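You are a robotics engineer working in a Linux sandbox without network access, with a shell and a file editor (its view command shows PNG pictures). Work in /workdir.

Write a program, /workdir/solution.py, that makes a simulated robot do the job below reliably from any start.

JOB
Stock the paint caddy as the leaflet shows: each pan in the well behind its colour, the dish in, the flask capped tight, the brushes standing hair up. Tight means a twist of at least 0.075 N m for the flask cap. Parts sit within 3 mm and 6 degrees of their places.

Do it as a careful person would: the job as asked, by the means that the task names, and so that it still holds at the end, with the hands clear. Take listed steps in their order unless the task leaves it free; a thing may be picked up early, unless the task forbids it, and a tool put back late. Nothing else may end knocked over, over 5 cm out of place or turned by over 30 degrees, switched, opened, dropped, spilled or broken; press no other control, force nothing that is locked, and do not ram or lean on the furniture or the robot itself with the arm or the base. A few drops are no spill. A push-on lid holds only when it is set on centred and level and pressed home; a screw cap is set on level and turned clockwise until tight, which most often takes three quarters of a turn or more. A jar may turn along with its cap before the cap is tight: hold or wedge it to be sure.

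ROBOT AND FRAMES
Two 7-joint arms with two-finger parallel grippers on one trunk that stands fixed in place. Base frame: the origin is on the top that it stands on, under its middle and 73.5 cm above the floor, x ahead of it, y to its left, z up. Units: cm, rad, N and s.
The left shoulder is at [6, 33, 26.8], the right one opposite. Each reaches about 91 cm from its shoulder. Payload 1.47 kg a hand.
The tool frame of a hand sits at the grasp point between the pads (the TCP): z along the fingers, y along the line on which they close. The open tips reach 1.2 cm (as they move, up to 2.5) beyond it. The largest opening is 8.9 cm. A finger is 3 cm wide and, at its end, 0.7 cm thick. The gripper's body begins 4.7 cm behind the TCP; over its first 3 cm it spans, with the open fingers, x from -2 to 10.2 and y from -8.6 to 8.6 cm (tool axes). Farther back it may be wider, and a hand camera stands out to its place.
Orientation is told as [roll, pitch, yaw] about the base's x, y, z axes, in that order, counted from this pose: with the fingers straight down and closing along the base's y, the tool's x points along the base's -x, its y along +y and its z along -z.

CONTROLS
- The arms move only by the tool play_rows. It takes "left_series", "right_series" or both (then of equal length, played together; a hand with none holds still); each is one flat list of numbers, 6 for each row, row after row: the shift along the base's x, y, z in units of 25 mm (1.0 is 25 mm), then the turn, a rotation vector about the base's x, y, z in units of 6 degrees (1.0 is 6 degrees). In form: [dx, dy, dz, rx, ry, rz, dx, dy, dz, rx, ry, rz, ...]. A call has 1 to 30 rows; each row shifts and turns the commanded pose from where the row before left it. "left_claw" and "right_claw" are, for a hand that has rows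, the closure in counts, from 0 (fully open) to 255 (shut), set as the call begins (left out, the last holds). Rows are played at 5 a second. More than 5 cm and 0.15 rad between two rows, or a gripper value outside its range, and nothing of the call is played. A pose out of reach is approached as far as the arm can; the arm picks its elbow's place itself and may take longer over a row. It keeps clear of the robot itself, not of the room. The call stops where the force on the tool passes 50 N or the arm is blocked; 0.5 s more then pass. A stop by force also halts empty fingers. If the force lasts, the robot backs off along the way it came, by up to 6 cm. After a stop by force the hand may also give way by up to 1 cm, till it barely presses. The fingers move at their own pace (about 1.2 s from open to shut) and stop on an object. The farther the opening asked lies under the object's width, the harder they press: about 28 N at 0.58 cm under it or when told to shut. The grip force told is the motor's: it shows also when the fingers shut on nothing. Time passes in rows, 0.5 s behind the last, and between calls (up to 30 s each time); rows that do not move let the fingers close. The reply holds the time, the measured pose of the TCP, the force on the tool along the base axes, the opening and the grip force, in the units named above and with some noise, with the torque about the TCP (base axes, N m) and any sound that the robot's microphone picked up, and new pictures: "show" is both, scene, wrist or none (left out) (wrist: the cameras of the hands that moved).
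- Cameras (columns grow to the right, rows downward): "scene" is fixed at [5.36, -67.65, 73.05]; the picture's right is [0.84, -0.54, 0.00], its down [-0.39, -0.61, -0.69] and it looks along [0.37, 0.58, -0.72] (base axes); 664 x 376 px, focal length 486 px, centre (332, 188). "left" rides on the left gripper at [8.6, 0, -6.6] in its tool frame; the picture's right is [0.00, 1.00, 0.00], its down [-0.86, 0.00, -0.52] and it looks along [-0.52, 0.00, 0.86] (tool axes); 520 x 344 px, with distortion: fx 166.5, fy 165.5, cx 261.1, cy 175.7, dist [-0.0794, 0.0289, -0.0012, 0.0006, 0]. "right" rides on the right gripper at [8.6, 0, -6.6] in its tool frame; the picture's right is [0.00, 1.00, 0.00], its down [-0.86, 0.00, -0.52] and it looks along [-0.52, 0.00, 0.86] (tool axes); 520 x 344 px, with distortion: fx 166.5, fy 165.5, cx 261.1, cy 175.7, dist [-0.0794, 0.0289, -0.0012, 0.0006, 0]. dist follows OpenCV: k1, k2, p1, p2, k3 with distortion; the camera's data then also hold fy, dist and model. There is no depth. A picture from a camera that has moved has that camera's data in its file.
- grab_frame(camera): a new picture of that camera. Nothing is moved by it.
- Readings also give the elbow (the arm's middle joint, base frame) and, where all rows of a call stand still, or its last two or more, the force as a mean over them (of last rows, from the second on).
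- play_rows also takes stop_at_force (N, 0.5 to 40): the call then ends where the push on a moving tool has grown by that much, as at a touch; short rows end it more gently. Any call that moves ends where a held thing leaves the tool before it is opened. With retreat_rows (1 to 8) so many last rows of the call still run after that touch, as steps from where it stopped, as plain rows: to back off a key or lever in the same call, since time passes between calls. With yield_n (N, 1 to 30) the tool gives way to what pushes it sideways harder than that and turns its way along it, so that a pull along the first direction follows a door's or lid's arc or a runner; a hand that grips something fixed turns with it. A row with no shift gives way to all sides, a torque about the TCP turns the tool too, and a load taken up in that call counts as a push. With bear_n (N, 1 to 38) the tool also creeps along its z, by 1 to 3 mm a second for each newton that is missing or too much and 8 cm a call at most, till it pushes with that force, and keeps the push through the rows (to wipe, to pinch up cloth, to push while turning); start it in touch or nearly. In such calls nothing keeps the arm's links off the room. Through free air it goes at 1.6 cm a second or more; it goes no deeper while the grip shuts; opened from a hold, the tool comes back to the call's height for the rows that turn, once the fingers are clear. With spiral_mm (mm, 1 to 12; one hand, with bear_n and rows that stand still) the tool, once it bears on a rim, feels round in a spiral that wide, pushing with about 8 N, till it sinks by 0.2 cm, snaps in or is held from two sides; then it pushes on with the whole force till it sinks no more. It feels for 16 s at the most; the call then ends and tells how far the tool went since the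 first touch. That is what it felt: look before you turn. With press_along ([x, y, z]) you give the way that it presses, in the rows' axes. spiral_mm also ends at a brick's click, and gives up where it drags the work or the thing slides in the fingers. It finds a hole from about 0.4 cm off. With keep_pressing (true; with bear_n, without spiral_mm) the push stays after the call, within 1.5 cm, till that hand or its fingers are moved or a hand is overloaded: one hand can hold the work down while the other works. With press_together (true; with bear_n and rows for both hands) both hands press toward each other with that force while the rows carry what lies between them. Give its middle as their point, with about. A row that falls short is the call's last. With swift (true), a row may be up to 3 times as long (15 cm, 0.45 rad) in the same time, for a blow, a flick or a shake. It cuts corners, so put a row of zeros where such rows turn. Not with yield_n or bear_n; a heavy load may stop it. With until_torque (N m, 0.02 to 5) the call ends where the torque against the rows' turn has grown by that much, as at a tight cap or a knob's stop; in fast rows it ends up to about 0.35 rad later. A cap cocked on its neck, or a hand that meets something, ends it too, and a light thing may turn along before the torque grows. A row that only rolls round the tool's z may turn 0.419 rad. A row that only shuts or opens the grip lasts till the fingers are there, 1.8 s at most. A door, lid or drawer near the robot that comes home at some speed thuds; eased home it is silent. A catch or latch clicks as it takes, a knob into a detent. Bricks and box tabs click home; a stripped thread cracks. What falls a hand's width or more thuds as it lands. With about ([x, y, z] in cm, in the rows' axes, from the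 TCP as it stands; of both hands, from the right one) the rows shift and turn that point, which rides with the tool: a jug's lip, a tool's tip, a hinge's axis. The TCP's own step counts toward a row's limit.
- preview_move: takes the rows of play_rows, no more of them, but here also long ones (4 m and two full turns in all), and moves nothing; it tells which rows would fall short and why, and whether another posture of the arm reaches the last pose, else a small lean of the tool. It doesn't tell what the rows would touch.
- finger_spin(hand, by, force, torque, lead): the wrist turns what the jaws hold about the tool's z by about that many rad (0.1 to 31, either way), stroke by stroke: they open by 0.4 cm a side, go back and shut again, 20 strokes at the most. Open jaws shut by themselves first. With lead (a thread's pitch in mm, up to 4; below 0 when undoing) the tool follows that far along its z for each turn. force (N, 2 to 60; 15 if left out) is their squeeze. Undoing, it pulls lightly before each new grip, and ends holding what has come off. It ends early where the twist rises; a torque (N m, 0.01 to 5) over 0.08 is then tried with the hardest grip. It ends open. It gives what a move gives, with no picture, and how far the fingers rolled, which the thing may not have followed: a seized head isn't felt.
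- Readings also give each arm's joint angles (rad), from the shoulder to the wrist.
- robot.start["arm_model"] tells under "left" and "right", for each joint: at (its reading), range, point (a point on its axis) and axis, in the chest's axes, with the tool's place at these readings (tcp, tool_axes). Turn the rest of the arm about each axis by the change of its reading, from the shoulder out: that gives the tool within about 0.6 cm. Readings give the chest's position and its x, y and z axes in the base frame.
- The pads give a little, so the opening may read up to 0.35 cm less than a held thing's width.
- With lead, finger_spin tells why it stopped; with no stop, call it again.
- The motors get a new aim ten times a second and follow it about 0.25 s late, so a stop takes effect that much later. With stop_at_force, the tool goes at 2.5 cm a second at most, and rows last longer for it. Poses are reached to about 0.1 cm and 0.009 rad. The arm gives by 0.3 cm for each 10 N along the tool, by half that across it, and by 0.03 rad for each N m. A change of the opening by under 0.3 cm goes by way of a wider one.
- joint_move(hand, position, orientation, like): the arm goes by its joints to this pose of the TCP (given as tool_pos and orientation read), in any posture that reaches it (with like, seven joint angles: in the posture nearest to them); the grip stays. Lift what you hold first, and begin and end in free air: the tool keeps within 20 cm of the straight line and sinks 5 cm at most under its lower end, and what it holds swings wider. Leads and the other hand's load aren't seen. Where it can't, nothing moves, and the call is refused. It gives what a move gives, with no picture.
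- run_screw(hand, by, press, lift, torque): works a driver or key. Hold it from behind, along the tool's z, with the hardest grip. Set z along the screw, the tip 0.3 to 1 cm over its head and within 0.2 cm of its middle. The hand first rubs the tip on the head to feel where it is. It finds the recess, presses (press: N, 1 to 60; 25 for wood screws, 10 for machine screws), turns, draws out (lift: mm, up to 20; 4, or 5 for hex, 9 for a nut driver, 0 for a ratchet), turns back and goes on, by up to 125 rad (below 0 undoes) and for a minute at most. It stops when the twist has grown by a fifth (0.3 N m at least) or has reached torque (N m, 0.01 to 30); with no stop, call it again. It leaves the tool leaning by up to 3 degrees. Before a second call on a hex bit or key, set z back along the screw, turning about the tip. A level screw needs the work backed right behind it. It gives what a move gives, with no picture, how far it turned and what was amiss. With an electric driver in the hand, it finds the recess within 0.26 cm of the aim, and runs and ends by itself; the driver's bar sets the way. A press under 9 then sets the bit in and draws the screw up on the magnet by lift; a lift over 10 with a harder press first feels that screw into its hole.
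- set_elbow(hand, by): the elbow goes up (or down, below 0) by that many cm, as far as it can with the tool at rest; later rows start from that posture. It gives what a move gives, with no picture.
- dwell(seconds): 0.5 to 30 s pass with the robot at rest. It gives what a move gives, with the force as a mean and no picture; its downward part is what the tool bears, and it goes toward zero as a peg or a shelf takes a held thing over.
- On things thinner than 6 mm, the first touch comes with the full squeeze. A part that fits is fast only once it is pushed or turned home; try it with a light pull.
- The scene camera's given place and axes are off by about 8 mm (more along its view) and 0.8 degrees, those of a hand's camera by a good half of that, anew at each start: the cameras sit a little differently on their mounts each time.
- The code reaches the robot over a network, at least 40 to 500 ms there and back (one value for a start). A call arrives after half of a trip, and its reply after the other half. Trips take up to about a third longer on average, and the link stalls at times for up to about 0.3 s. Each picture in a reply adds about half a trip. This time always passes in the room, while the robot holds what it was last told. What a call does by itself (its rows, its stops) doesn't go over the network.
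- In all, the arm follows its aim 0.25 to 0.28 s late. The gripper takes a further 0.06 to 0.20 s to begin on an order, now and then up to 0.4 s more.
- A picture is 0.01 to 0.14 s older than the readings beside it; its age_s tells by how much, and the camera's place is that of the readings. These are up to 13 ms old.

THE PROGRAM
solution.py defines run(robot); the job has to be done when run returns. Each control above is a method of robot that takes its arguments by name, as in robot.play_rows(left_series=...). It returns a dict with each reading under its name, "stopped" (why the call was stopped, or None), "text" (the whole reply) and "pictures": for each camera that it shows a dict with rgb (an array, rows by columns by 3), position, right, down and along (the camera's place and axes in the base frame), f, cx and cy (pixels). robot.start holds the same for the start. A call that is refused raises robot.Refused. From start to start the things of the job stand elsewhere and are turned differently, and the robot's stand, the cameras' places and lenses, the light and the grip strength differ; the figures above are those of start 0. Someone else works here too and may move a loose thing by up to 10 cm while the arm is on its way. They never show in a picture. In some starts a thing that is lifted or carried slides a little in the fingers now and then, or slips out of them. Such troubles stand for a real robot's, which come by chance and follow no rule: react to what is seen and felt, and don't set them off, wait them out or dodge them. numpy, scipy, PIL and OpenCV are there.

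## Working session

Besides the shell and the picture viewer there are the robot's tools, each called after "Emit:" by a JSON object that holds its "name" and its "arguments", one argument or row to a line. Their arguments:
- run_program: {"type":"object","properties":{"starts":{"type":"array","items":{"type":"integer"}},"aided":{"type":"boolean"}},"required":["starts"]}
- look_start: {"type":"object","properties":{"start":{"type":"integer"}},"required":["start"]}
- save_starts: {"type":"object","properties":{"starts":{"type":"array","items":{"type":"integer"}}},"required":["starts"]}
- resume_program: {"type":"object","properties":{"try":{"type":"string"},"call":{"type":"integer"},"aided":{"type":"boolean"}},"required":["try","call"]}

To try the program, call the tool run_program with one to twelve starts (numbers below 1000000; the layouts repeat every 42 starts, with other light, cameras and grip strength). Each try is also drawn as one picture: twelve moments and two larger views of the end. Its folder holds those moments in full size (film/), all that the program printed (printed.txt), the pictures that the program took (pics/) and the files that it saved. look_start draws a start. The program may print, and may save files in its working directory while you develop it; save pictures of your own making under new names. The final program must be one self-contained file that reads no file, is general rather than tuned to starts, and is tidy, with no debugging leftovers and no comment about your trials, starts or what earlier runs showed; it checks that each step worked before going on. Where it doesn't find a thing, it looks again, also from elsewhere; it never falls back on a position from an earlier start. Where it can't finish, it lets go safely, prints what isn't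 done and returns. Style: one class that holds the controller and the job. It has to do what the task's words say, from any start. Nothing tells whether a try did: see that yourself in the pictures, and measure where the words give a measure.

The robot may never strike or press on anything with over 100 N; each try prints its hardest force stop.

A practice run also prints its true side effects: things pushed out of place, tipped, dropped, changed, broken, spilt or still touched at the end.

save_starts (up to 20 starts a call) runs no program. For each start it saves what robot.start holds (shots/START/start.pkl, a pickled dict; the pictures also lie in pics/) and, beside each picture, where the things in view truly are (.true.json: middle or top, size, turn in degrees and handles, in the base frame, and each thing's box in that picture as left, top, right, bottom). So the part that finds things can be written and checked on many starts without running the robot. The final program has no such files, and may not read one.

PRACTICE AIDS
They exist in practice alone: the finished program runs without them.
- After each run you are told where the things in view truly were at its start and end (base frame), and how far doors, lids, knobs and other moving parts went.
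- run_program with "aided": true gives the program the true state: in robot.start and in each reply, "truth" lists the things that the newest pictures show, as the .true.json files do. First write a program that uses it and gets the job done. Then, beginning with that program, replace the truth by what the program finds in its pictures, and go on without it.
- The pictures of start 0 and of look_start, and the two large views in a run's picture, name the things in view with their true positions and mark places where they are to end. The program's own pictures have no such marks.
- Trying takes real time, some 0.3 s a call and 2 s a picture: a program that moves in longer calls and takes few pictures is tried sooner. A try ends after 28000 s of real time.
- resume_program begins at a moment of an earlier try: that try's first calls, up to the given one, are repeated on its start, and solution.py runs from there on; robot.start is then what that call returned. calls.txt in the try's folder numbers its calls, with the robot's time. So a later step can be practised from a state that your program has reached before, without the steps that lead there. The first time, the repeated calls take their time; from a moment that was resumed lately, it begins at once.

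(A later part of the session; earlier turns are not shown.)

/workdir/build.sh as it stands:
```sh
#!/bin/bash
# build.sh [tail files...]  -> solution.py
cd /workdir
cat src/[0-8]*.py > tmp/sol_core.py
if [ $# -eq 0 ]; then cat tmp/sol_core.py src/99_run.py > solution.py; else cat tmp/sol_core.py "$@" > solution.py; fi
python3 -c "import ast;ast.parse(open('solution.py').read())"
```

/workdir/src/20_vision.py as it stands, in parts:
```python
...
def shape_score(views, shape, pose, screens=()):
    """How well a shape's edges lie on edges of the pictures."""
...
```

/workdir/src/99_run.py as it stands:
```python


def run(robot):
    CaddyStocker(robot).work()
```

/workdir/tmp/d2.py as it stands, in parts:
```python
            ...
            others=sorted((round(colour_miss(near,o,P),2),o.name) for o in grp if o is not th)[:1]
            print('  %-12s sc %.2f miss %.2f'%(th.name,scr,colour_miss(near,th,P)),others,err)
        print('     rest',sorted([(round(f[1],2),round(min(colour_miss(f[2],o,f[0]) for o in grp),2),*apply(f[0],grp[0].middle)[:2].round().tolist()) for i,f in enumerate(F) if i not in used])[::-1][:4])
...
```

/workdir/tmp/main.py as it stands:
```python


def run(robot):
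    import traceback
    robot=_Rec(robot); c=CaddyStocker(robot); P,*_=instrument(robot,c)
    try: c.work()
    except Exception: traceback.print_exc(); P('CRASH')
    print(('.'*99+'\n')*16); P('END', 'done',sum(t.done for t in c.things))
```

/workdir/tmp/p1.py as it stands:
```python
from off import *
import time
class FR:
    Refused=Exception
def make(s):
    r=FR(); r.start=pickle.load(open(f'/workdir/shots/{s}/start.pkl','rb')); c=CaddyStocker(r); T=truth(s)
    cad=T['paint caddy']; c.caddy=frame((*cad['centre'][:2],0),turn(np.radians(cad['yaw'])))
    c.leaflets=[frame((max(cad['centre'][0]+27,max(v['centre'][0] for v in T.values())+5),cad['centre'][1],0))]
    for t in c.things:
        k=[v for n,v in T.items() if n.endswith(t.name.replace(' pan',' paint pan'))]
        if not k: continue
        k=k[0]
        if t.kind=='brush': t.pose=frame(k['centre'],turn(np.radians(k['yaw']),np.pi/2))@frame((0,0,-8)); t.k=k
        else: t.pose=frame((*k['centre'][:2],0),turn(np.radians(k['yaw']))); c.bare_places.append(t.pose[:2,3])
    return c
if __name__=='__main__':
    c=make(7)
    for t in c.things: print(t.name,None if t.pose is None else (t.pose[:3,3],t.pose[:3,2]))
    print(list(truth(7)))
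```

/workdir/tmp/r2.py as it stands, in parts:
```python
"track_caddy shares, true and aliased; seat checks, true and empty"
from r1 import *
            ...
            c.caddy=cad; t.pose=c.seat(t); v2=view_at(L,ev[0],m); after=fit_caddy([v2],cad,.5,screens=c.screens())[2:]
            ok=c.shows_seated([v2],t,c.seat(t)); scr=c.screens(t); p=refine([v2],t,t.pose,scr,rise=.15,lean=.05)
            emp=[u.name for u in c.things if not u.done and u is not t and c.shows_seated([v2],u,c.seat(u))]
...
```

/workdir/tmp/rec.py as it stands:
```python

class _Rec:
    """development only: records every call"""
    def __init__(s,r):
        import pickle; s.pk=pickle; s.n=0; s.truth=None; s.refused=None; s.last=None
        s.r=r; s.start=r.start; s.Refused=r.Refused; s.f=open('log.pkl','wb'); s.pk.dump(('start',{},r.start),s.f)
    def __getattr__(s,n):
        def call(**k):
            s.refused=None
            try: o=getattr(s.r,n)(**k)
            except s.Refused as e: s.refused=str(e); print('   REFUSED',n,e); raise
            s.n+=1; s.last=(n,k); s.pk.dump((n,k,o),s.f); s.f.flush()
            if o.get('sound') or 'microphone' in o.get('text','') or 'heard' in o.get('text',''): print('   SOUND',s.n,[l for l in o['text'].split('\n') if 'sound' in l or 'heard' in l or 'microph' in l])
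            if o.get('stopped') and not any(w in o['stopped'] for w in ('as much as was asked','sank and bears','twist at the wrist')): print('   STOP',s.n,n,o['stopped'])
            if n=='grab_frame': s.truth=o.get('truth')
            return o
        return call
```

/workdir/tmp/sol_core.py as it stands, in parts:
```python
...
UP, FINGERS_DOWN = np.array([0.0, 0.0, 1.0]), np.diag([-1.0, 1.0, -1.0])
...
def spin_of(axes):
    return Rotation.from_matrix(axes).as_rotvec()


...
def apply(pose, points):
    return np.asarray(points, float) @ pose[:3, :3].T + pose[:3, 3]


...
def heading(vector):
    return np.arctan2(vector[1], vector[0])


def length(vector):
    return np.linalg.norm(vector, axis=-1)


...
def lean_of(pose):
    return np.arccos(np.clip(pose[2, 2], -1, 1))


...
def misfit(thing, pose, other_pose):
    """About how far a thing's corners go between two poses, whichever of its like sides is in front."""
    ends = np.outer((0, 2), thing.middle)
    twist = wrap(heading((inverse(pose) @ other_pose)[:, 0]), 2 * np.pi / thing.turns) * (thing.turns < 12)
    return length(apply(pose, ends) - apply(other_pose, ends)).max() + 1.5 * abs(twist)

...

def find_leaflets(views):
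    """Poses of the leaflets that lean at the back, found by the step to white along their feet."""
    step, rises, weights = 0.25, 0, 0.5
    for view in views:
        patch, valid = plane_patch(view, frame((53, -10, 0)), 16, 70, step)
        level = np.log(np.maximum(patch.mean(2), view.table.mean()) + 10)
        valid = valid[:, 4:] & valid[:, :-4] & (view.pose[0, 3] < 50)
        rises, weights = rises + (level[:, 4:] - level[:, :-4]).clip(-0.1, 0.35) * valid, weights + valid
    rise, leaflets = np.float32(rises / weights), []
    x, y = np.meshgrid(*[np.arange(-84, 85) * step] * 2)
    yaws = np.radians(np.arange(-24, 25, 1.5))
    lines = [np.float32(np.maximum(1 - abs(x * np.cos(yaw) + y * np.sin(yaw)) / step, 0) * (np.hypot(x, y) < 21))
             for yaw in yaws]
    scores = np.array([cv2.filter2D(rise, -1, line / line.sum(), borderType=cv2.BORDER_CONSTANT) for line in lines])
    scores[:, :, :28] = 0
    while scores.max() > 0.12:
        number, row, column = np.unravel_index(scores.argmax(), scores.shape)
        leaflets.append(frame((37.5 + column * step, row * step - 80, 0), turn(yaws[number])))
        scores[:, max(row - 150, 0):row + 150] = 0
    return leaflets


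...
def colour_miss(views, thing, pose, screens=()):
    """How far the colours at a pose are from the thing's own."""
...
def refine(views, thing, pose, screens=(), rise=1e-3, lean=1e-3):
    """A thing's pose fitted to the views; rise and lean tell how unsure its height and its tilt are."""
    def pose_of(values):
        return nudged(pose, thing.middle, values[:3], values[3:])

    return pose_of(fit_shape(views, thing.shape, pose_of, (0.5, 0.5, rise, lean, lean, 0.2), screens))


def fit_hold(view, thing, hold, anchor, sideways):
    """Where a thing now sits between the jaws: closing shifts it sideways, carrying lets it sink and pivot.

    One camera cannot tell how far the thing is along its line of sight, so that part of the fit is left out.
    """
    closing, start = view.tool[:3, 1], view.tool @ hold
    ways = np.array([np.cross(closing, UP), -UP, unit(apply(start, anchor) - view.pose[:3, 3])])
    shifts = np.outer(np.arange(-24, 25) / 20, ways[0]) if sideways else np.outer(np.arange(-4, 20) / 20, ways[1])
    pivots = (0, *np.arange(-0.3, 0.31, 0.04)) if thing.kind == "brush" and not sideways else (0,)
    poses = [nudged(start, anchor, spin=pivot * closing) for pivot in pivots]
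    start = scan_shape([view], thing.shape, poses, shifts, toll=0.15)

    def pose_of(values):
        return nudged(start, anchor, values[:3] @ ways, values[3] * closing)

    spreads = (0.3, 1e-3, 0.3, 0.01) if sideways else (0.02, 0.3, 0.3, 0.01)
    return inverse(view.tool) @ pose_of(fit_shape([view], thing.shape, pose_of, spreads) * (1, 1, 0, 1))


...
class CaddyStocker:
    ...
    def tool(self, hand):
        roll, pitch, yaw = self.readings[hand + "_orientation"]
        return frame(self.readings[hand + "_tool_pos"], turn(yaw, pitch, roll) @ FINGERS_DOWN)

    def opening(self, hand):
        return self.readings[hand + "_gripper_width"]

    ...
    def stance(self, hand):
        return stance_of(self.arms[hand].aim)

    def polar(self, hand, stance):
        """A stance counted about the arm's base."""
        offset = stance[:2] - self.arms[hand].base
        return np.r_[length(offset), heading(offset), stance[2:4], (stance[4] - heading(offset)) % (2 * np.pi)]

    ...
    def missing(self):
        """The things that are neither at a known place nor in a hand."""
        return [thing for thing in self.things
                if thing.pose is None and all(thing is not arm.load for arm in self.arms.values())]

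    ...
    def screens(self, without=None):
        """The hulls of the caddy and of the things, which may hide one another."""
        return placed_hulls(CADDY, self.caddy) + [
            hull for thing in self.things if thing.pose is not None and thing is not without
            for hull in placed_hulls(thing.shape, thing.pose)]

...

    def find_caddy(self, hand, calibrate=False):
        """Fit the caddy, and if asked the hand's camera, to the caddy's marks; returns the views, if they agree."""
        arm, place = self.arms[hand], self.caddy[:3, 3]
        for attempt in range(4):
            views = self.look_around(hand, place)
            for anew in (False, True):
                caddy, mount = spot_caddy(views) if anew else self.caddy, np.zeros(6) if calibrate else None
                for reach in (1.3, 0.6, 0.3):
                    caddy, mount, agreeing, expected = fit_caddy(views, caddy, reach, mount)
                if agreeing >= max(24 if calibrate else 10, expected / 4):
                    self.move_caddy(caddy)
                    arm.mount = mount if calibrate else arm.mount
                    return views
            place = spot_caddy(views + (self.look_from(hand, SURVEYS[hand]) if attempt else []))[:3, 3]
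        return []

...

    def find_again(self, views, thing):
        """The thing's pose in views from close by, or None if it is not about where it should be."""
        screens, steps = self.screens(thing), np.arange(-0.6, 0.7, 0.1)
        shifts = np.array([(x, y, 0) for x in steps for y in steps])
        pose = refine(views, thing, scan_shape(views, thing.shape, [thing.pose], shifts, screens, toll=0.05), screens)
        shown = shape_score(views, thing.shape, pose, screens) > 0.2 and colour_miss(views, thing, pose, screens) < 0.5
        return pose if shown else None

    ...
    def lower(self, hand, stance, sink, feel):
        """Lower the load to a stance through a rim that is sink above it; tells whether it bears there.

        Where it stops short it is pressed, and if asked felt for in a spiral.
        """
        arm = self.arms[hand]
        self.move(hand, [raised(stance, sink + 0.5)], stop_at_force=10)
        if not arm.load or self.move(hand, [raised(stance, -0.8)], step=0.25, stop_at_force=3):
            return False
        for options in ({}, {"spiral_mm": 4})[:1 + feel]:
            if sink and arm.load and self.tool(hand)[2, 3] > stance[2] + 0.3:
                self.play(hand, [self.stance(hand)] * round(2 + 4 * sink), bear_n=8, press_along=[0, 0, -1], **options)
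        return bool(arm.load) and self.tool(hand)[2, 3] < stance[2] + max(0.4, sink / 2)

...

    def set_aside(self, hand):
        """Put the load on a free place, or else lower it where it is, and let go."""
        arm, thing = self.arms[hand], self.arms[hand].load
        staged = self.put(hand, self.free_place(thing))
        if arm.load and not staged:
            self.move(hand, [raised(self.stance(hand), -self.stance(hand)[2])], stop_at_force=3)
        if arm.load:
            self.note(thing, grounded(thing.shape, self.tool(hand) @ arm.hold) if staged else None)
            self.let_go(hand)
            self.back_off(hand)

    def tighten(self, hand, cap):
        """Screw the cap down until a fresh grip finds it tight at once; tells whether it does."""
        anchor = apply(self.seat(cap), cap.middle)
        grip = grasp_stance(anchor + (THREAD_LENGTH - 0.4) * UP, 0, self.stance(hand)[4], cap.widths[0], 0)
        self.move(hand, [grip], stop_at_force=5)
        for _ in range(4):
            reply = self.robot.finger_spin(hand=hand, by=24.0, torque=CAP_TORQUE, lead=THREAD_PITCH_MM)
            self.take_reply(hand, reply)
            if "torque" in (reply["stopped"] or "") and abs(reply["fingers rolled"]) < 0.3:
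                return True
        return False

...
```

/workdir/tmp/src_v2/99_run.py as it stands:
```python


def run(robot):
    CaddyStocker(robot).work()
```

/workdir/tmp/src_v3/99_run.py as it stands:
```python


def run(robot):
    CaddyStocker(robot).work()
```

```bash
cd /workdir/tmp
(python3 p2.py 8 12 15 32 1 38 28 9 20 4 17 19 21 27 36 0 2 3 5 6 7 > p2a.txt 2>&1 &) ; (python3 p2.py 10 11 13 14 16 18 22 23 24 25 26 29 30 31 33 34 35 37 39 40 41 > p2b.txt 2>&1 &)
cat > dbg.py <<'E'


def instrument(robot,c):
    import pickle,traceback,time
    np.set_printoptions(suppress=True,precision=2,linewidth=250)
    ev=open('ev.pkl','wb'); last={}
    def P(*a): print('[%d %.0fs]'%(robot.n,c.readings['t']),*a)
    def pp(p): return None if p is None else (p[:3,3],round(float(np.degrees(heading(p[:,0]))),1),'tilt',round(float(np.degrees(lean_of(p))),1))
    def tr(name):
        T=robot.truth or []; key=name.replace(' pan',' paint pan')
        return [(t['centre'],t['yaw'],t['tilt']) for t in T if t['name'].endswith(key)]
    def hook(name,fn,pre=None):
        if not hasattr(c,name): return
        old=getattr(c,name)
        def new(*a,**k):
            if pre: pre(*a,**k)
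            t=time.process_time(); r=old(*a,**k); last['dt']=time.process_time()-t
            try: fn(r,*a,**k)
            except Exception: traceback.print_exc()
            return r
        setattr(c,name,new)
    def dump(*a): pickle.dump((robot.n,)+a,ev); ev.flush()
    def snap(): return {t.name:(t.pose,t.done,t.last_place) for t in c.things}
    def state(tag='state'): dump(tag,c.caddy,c.leaflets,snap())
    hook('find_caddy',lambda r,h,**k:(P('CADDY',h,k,len(r),pp(c.caddy),c.arms[h].mount.round(3).tolist()),dump('calib',h,c.caddy,c.arms[h].mount)))
    hook('survey',lambda r:(P('found; missing',[t.name for t in c.things if t.pose is None],'leaflets',[pp(p)[:2] for p in c.leaflets]),dump('things',{t.name:t.pose for t in c.things},c.leaflets)))
    def rv(r,spot=None):
        ch=[]
        for t in c.things:
            p,d,_=last['snap'][t.name]
            if (p is None)!=(t.pose is None) or d!=t.done or (p is not None and misfit(t,p,t.pose)>.5 and not d): ch.append((t.name,None if t.pose is None else (t.last_place,pp(t.pose)[1:]),t.done,tr(t.name)))
        P('REVIEW',spot,'changed',ch,'missing',[t.name for t in c.missing()],'dt %.1f'%last['dt']); state()
    hook('review',rv,lambda spot=None:(last.update(snap=snap()),dump('before',c.caddy,c.leaflets,snap(),spot)))
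    hook('plan',lambda r,t,*a,**k:P('PLAN',t.name,None if r is None else (r[0],c.polar(r[0],r[1].stance),r[1].width,float(r[1].opening),'' if r[2] is None else ('STAGE',r[2])),'dt %.1f'%last['dt']))
    hook('travel',lambda r,h,t,*a:None if r else P('  travel FAILED',h,t,c.stance(h),c.readings['stopped'],robot.refused))
    def fa(r,v,t):
        p0=t.pose; p=p0 if r is None else r; sc=c.screens(t)
        if len(v)==1 or r is None: P('  again',t.name,'ok' if r is not None else 'LOST',len(v),apply(p,t.middle),'d',(p-p0)[:2,3],'sc %.2f miss %.2f'%(shape_score(v,t.shape,p,sc),colour_miss(v,t,p,sc)),tr(t.name)); dump('again',t.name,p0,r)
    hook('find_again',fa)
    hook('pick',lambda r,h,t,g:None if r else P('  pick FAILED w',c.opening(h),c.tool(h)[:3,3],c.readings['stopped']))
    g=globals(); old_fit=g['fit_hold']
    def mh(v,t,h0,anchor,sideways):
        r=old_fit(v,t,h0,anchor,sideways); ac=np.cross(v.tool[:3,1],UP); pt=t.middle*(t.kind!='brush')
        d=apply(v.tool@r,pt)-apply(v.tool@h0,pt); a=spin_of(r[:3,:3]@h0[:3,:3].T)[1]; T=tr(t.name)
        e=(T[0][0]-apply(v.tool@r,t.middle)) if T else None
        P('  hold','A' if sideways else 'B',np.array([d@ac,d[2]]),'%.1f deg'%np.degrees(a),'sc %.2f'%shape_score([v],t.shape,v.tool@r),'' if e is None else ('true-est',np.array([e@ac,e@v.tool[:3,1],e[2]]),T[0][2])); dump('hold',t.name,h0,r,sideways)
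        return r
    g['fit_hold']=mh
    hook('track_caddy',lambda r,*a:(P('  caddy',r if r else 'UNTRACKED',pp(c.caddy)[:2]) if not r or length((c.caddy-last.get('cad',c.caddy))[:2,3])>.08 else None,last.update(cad=c.caddy)))
    hook('lower',lambda r,h,s,d,**k:P('  lower',r if r else 'FAILED','err',c.tool(h)[:3,3]-s[:3],'pitch %.2f'%s[3],'SPIRAL' if 'spiral_mm' in robot.last[1] else 'PRESS' if 'bear_n' in robot.last[1] else '',(c.readings['stopped'] or '')[32:70]))
    hook('put',lambda r,h,*a:None if r else P('  put FAILED w',c.opening(h),c.readings['stopped']))
    hook('set_aside',lambda r,h:P('  SET ASIDE'))
    def mp(r,v,t,seat):
        if t.pose is None and not r: return
        sc=c.screens(t); p=refine(v,t,seat,sc,rise=.15,lean=.05)
        if len(v)==1 or not r or t.pose is None: P('  placed',t.name,r if r else 'UNSEATED',len(v),'off %.2f'%misfit(t,p,seat),'sc %.2f miss %.2f'%(shape_score(v,t.shape,p,sc),colour_miss(v,t,p,sc)),'seat',apply(seat,t.middle),tr(t.name))
        if len(v)==1: dump('placed',t.name,seat,p); state()
    hook('shows_seated',mp)
    hook('tighten',lambda r,h,t:P('  tighten',r,c.readings['stopped'],c.readings.get('fingers rolled'),c.readings.get('strokes'),c.tool(h)[:3,3]))
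    return P,tr,hook,dump,state
E
sleep 420; cat p2a.txt p2b.txt
```

```text
8
    14s
    blue pan r r16.6>26.9 p-0.30>-0.30 w2.0 o3.4 d0.01 play 0.12 0.42 1s
    orange pan r STAGE r10.2>34.5 p-0.50>-0.50 w2.0 o5.6 d0.57 play 0.07 0.92 4s
    grey pan r r14.8>25.7 p0.62>0.62 w3.2 o4.6 d0.03 play 0.11 0.13 2s
12
    20s
    blue pan r r18.2>20.2 p-0.30>-0.30 w3.2 o4.6 d0.01 play 0.09 0.07 1s
    red pan r r40.3>22.6 p0.00>0.00 w3.2 o4.6 d0.00 play 0.32 0.06 0s
    black pan r r32.5>14.7 p-0.30>-0.30 w2.0 o3.4 d0.01 play 0.65 0.07 3s
    grey pan r STAGE r10.4>36.1 p-0.50>-0.50 w2.0 o5.6 d0.57 play 0.08 0.95 4s
    teal pan r r16.9>21.6 p-0.30>-0.30 w3.2 o4.6 d0.01 play 0.07 0.24 1s
    flask r r37.3>23.0 p0.00>0.00 w3.4 o4.8 d0.95 play 0.34 0.08 0s
15
    29s
    orange pan r STAGE r10.8>31.2 p-0.50>-0.50 w2.0 o5.0 d0.27 play 0.09 0.80 5s
    grey pan r r15.9>31.9 p-0.50>-0.50 w3.2 o4.6 d0.02 play 0.01 0.81 8s
    teal pan r STAGE r11.7>26.7 p-0.50>-0.50 w2.0 o3.4 d0.27 play 0.12 0.63 10s
32
    30s
    blue pan r r11.3>26.5 p-0.50>-0.50 w2.0 o3.4 d0.02 play 0.10 0.52 3s
    black pan r r28.4>22.7 p0.00>0.00 w3.2 o4.6 d0.00 play 0.24 0.07 1s
    grey pan r STAGE r12.4>29.7 p-0.50>-0.50 w2.0 o3.4 d0.27 play 0.14 0.74 15s
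    beige pan r r18.1>30.7 p-0.50>-0.50 w3.2 o4.6 d0.02 play 0.07 0.77 3s
    flask r r40.2>22.6 p0.00>0.00 w3.4 o4.8 d0.95 play 0.37 0.07 0s
    blue brush l r27.5>48.3 p-0.30>1.27 w0.9 o2.3 d0.96 play 0.45 0.22 1s
    red brush l r29.5>44.3 p-0.30>1.27 w0.7 o2.1 d0.96 play 0.51 0.20 0s
1
    16s
    orange pan r STAGE r10.2>40.5 p-0.50>-0.50 w2.0 o5.0 d0.57 play 0.07 0.92 5s
    black brush l r25.8>38.4 p-0.30>1.27 w1.1 o2.5 d0.96 play 0.31 0.30 1s
    blue brush l r19.6>43.0 p-0.30>1.27 w0.9 o2.3 d0.96 play 0.13 0.33 1s
    red brush l r22.6>48.7 p-0.30>1.27 w0.7 o2.1 d0.96 play 0.22 0.41 1s
38
    19s
    blue pan r r16.7>35.0 p-0.30>-0.30 w3.2 o4.6 d0.01 play 0.06 0.67 1s
    orange pan r STAGE r10.7>35.2 p-0.50>-0.50 w2.0 o5.0 d0.57 play 0.08 0.94 6s
    teal pan r r15.4>41.8 p0.75>0.75 w3.2 o4.6 d0.03 play 0.18 0.30 4s
    black brush l r26.2>46.1 p-0.30>1.27 w1.1 o2.5 d0.96 play 0.31 0.29 1s
28
    23s
    orange pan r STAGE r10.9>28.2 p-0.50>-0.50 w2.0 o3.4 d0.27 play 0.09 0.69 5s
    beige pan l r44.2>36.6 p-0.30>-0.30 w3.2 o4.6 d0.01 play 0.80 0.74 8s
    black brush l r34.8>46.2 p-0.30>1.27 w1.1 o2.5 d0.96 play 0.46 0.14 1s
    blue brush l r27.8>42.3 p-0.30>1.27 w0.9 o2.3 d0.96 play 0.33 0.29 1s
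    red brush l r31.3>38.0 p-0.30>1.27 w0.7 o2.1 d0.96 play 0.44 0.25 1s
9
    31s
    blue pan r r19.6>33.7 p-0.50>-0.50 w2.0 o4.2 d0.02 play 0.25 0.71 4s
    orange pan r STAGE r10.9>27.8 p-0.50>-0.50 w2.0 o5.0 d0.27 play 0.09 0.67 8s
    grey pan r r16.1>34.4 p-0.30>-0.30 w3.2 o4.6 d0.01 play 0.06 0.73 1s
    teal pan r r15.0>45.3 p-0.50>-0.50 w3.2 o5.4 d0.02 play 0.07 1.07 11s
20
    12s
    blue pan unknown
    black pan r r27.7>23.0 p0.00>0.00 w3.2 o3.9 d0.00 play 0.23 0.08 1s
    black brush l r31.8>54.6 p-0.30>1.27 w1.1 o2.5 d0.96 play 0.55 0.19 1s
    blue brush l r25.7>50.2 p-0.30>1.27 w0.9 o2.3 d0.96 play 0.36 0.36 2s
4
    20s
    blue pan r r12.7>29.5 p-0.30>-0.30 w2.0 o3.4 d0.01 play -0.02 0.54 9s
    blue brush l r31.8>46.3 p-0.30>1.27 w0.9 o2.3 d0.96 play 0.56 0.25 1s
17
    18s
    blue pan r r16.6>35.7 p0.30>0.30 w3.2 o4.6 d0.01 play 0.08 0.18 1s
    orange pan r STAGE r11.5>38.7 p-0.50>-0.50 w2.0 o3.4 d0.27 play 0.10 1.00 8s
    grey pan unknown
    beige pan r r22.8>38.7 p0.00>0.00 w3.2 o4.6 d0.00 play 0.06 0.38 1s
    blue brush l r22.9>39.6 p-0.30>1.27 w0.9 o2.3 d0.96 play 0.26 0.22 1s
    red brush l r25.6>34.9 p-0.30>1.27 w0.7 o2.1 d0.96 play 0.34 0.19 1s
19
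    17s
    orange pan r STAGE r11.2>41.0 p-0.50>-0.50 w2.0 o3.4 d0.27 play 0.10 0.77 7s
21
    16s
    blue pan unknown
    orange pan unknown
    grey pan r STAGE r11.3>27.9 p-0.50>-0.50 w2.0 o3.4 d0.27 play 0.10 0.67 8s
    beige pan r r22.8>39.6 p0.00>0.00 w3.2 o4.6 d0.00 play 0.06 0.39 1s
    black brush l r33.6>46.4 p-0.30>1.27 w1.1 o2.5 d0.96 play 0.48 0.16 1s
    blue brush l r26.9>41.9 p-0.30>1.27 w0.9 o2.3 d0.96 play 0.32 0.14 1s
    red brush l r30.2>37.8 p-0.30>1.27 w0.7 o2.1 d0.96 play 0.42 0.13 1s
27
    19s
    blue pan r STAGE r10.7>34.2 p-0.50>-0.50 w2.0 o3.4 d0.27 play 0.09 0.91 8s
    teal pan r r16.5>25.4 p-0.30>-0.30 w3.2 o4.6 d0.01 play 0.07 0.35 1s
36
    20s
    orange pan r STAGE r10.8>40.5 p-0.50>-0.50 w2.0 o3.4 d0.27 play 0.09 0.92 8s
    blue brush l r27.6>39.7 p-0.30>1.27 w0.9 o2.3 d0.96 play 0.38 0.27 1s
0
    22s
    orange pan r r12.2>28.2 p0.62>0.62 w3.2 o4.6 d0.03 play 0.13 0.21 5s
    teal pan r STAGE r10.6>26.7 p-0.50>-0.50 w2.0 o3.4 d0.57 play 0.08 0.63 8s
2
    11s
3
    23s
    orange pan r STAGE r10.7>26.1 p-0.50>-0.50 w2.0 o3.4 d0.27 play 0.09 0.61 8s
    grey pan r r20.8>34.8 p-0.30>-0.30 w3.2 o4.6 d0.01 play 0.07 0.72 2s
    teal pan r r15.7>45.1 p0.62>0.62 w3.2 o4.6 d0.03 play 0.10 0.14 5s
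    black brush l r25.9>45.0 p-0.30>1.27 w1.1 o2.5 d0.96 play 0.34 0.13 1s
    blue brush l r20.4>41.2 p-0.30>1.27 w0.9 o2.3 d0.96 play 0.19 0.28 1s
    red brush l r23.0>37.0 p-0.30>1.27 w0.7 o2.1 d0.96 play 0.26 0.24 1s
10
    10s
    blue pan r r20.4>33.0 p0.62>0.62 w2.0 o3.4 d0.03 play 0.12 0.38 2s
    orange pan r r12.0>44.9 p-0.50>-0.50 w3.2 o4.6 d0.02 play 0.08 1.11 2s
    blue brush l r26.4>40.7 p-0.30>1.27 w0.9 o2.3 d0.96 play 0.39 0.16 0s
11
    8s
    pink pan r r22.2>37.7 p0.00>0.00 w3.2 o4.6 d0.00 play 0.04 0.37 1s
    teal pan r r23.3>42.0 p0.00>0.00 w3.2 o4.6 d0.00 play 0.08 0.41 0s
    black brush l r26.2>46.1 p-0.30>1.27 w1.1 o2.5 d0.96 play 0.32 0.30 1s
    red brush l r23.0>36.5 p-0.30>1.27 w0.7 o2.1 d0.96 play 0.22 0.21 1s
13
    6s
    grey pan unknown
    teal pan r r20.2>43.2 p-0.30>-0.30 w3.2 o4.6 d0.01 play 0.06 0.84 1s
14
    10s
    pink pan r r22.8>39.4 p0.00>0.00 w3.2 o4.6 d0.00 play 0.06 0.39 1s
    grey pan r r12.2>32.5 p0.62>0.62 w3.2 o4.6 d0.03 play 0.14 0.27 3s
    blue brush l r26.8>40.2 p-0.30>1.27 w0.9 o2.3 d0.96 play 0.37 0.22 1s
16
    8s
    blue pan unknown
    orange pan r r13.4>43.9 p0.62>0.62 w3.2 o4.6 d0.03 play 0.13 0.16 2s
18
    6s
    blue pan unknown
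    orange pan unknown
    grey pan unknown
    blue brush l r26.7>41.8 p-0.30>1.27 w0.9 o2.3 d0.96 play 0.39 0.28 1s
22
    20s
    grey pan r r16.7>32.5 p-0.50>-0.50 w3.2 o4.6 d0.02 play 0.08 0.82 3s
    teal pan r r11.9>41.3 p0.90>0.90 w3.2 o3.9 d0.04 play 0.04 0.23 9s
23
    22s
    grey pan r STAGE r11.5>34.1 p-0.50>-0.50 w2.0 o3.4 d0.27 play 0.11 0.91 11s
    teal pan r r17.2>44.9 p-0.50>-0.50 w3.2 o4.6 d0.02 play 0.06 1.08 3s
24
    7s
    blue pan unknown
    pink pan r r23.0>40.4 p0.00>0.00 w3.2 o4.6 d0.00 play 0.07 0.39 1s
    orange pan unknown
25
    22s
    pink pan r r12.0>36.4 p0.75>0.75 w3.2 o3.9 d0.03 play 0.10 0.37 10s
    red brush l r19.2>36.3 p-0.30>1.27 w0.7 o2.1 d0.96 play 0.15 0.22 1s
26
    13s
    grey pan r r15.2>34.5 p0.75>0.75 w3.2 o4.6 d0.03 play 0.18 0.28 4s
    teal pan r r23.1>45.5 p0.00>0.00 w3.2 o4.6 d0.00 play 0.07 0.45 0s
    blue brush l r28.2>40.8 p-0.30>1.27 w0.9 o2.3 d0.96 play 0.36 0.15 1s
    red brush l r31.6>37.0 p-0.30>1.27 w0.7 o2.1 d0.96 play 0.47 0.14 1s
29
    19s
    blue pan r r21.2>30.7 p0.75>0.75 w2.0 o3.4 d0.03 play 0.15 0.25 4s
    grey pan r r15.8>30.3 p0.30>0.30 w3.2 o4.6 d0.01 play 0.06 0.21 1s
    teal pan r r12.5>42.0 p-0.50>-0.50 w3.2 o5.4 d0.02 play 0.09 1.09 8s
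    dish r r39.4>23.0 p0.00>0.00 w5.5 o7.0 d0.26 play 0.30 0.08 1s
30
    12s
    pink pan r r16.4>42.1 p-0.50>-0.50 w3.2 o4.6 d0.02 play 0.08 1.02 3s
    brown pan r r22.8>38.7 p0.00>0.00 w3.2 o4.6 d0.00 play 0.06 0.38 1s
    black brush l r23.2>47.3 p-0.30>1.27 w1.1 o2.5 d0.96 play 0.27 0.18 1s
    red brush l r20.6>38.9 p-0.30>1.27 w0.7 o2.1 d0.96 play 0.20 0.15 1s
31
    11s
    blue pan r r19.2>35.0 p-0.30>-0.30 w3.2 o4.6 d0.01 play 0.07 0.70 1s
    blue brush l r28.1>41.8 p-0.30>1.27 w0.9 o2.3 d0.96 play 0.42 0.28 1s
33
    9s
    orange pan unknown
    teal pan r r15.9>43.1 p-0.30>-0.30 w3.2 o4.6 d0.01 play 0.08 0.82 1s
    black brush l r31.8>47.7 p-0.30>1.27 w1.1 o2.5 d0.96 play 0.49 0.15 1s
    blue brush l r25.3>43.0 p-0.30>1.27 w0.9 o2.3 d0.96 play 0.29 0.13 1s
    red brush l r28.5>39.5 p-0.30>1.27 w0.7 o2.1 d0.96 play 0.39 0.27 1s
34
    26s
    blue pan r r23.1>34.7 p0.00>0.00 w3.2 o4.6 d0.00 play 0.07 0.35 1s
    pink pan r r22.9>38.8 p0.00>0.00 w3.2 o4.6 d0.00 play 0.07 0.38 1s
    orange pan r r13.9>43.2 p0.50>0.50 w3.2 o5.4 d0.02 play 0.05 0.13 7s
    grey pan r STAGE r11.1>39.4 p-0.50>-0.50 w2.0 o3.4 d0.27 play 0.10 0.91 11s
    blue brush l r26.7>41.0 p-0.30>1.27 w0.9 o2.3 d0.96 play 0.36 0.25 1s
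    red brush l r29.7>36.4 p-0.30>1.27 w0.7 o2.1 d0.96 play 0.45 0.21 1s
35
    16s
    dish r r35.9>14.9 p-0.30>-0.30 w5.5 o7.0 d0.27 play 0.69 0.07 4s
    flask r r36.4>22.5 p0.00>0.00 w3.4 o4.8 d0.95 play 0.33 0.07 0s
    black brush l r37.7>60.9 p-0.30>1.27 w1.1 o2.5 d0.96 play 0.70 0.20 0s
    blue brush l r34.9>55.4 p-0.30>1.27 w0.9 o2.3 d0.96 play 0.68 0.16 1s
    red brush l r36.2>50.1 p-0.30>1.27 w0.7 o2.1 d0.96 play 0.69 0.13 0s
37
    14s
    blue pan r r13.8>31.3 p-0.50>-0.50 w2.0 o3.4 d0.02 play 0.19 0.72 2s
    black brush l r31.8>50.4 p-0.30>1.27 w1.1 o2.5 d0.96 play 0.53 0.17 1s
    blue brush l r26.0>45.5 p-0.30>1.27 w0.9 o2.3 d0.96 play 0.36 0.14 1s
    red brush l r28.9>41.0 p-0.30>1.27 w0.7 o2.1 d0.96 play 0.44 0.13 1s
39
    30s
    orange pan r r11.8>41.5 p0.62>0.62 w3.2 o3.9 d0.03 play 0.13 0.17 6s
    grey pan r r15.3>32.5 p0.75>0.75 w3.2 o4.6 d0.03 play 0.18 0.23 5s
    teal pan r r15.0>42.4 p0.90>0.90 w3.2 o4.6 d0.04 play 0.09 0.24 11s
40
    26s
    pink pan r r18.3>40.0 p-0.50>-0.50 w3.2 o4.6 d0.02 play 0.08 1.02 3s
    orange pan r STAGE r11.7>29.7 p-0.50>-0.50 w2.0 o3.4 d0.27 play 0.12 0.74 14s
    blue brush l r27.0>38.4 p-0.30>1.27 w0.9 o2.3 d0.96 play 0.33 0.23 1s
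41
    15s
    blue pan r r16.1>35.1 p-0.30>-0.30 w3.2 o4.6 d0.01 play 0.08 0.68 1s
    pink pan r r23.1>39.2 p0.00>0.00 w3.2 o4.6 d0.00 play 0.07 0.38 1s
    orange pan r r12.2>42.9 p0.62>0.62 w3.2 o4.6 d0.03 play 0.13 0.23 4s
    teal pan r r19.4>43.1 p-0.30>-0.30 w3.2 o4.6 d0.01 play 0.07 0.82 1s
    black brush l r31.9>48.6 p-0.30>1.27 w1.1 o2.5 d0.96 play 0.53 0.18 1s
    blue brush l r25.9>44.0 p-0.30>1.27 w0.9 o2.3 d0.96 play 0.35 0.15 1s
    red brush l r28.9>39.8 p-0.30>1.27 w0.7 o2.1 d0.96 play 0.43 0.14 0s
```

```bash
cd /workdir; ./build.sh tmp/rec.py tmp/dbg.py tmp/main.py; df -h /workdir | tail -1
```

```text
/dev/vda        252G  2.7G   79G   4% /
```

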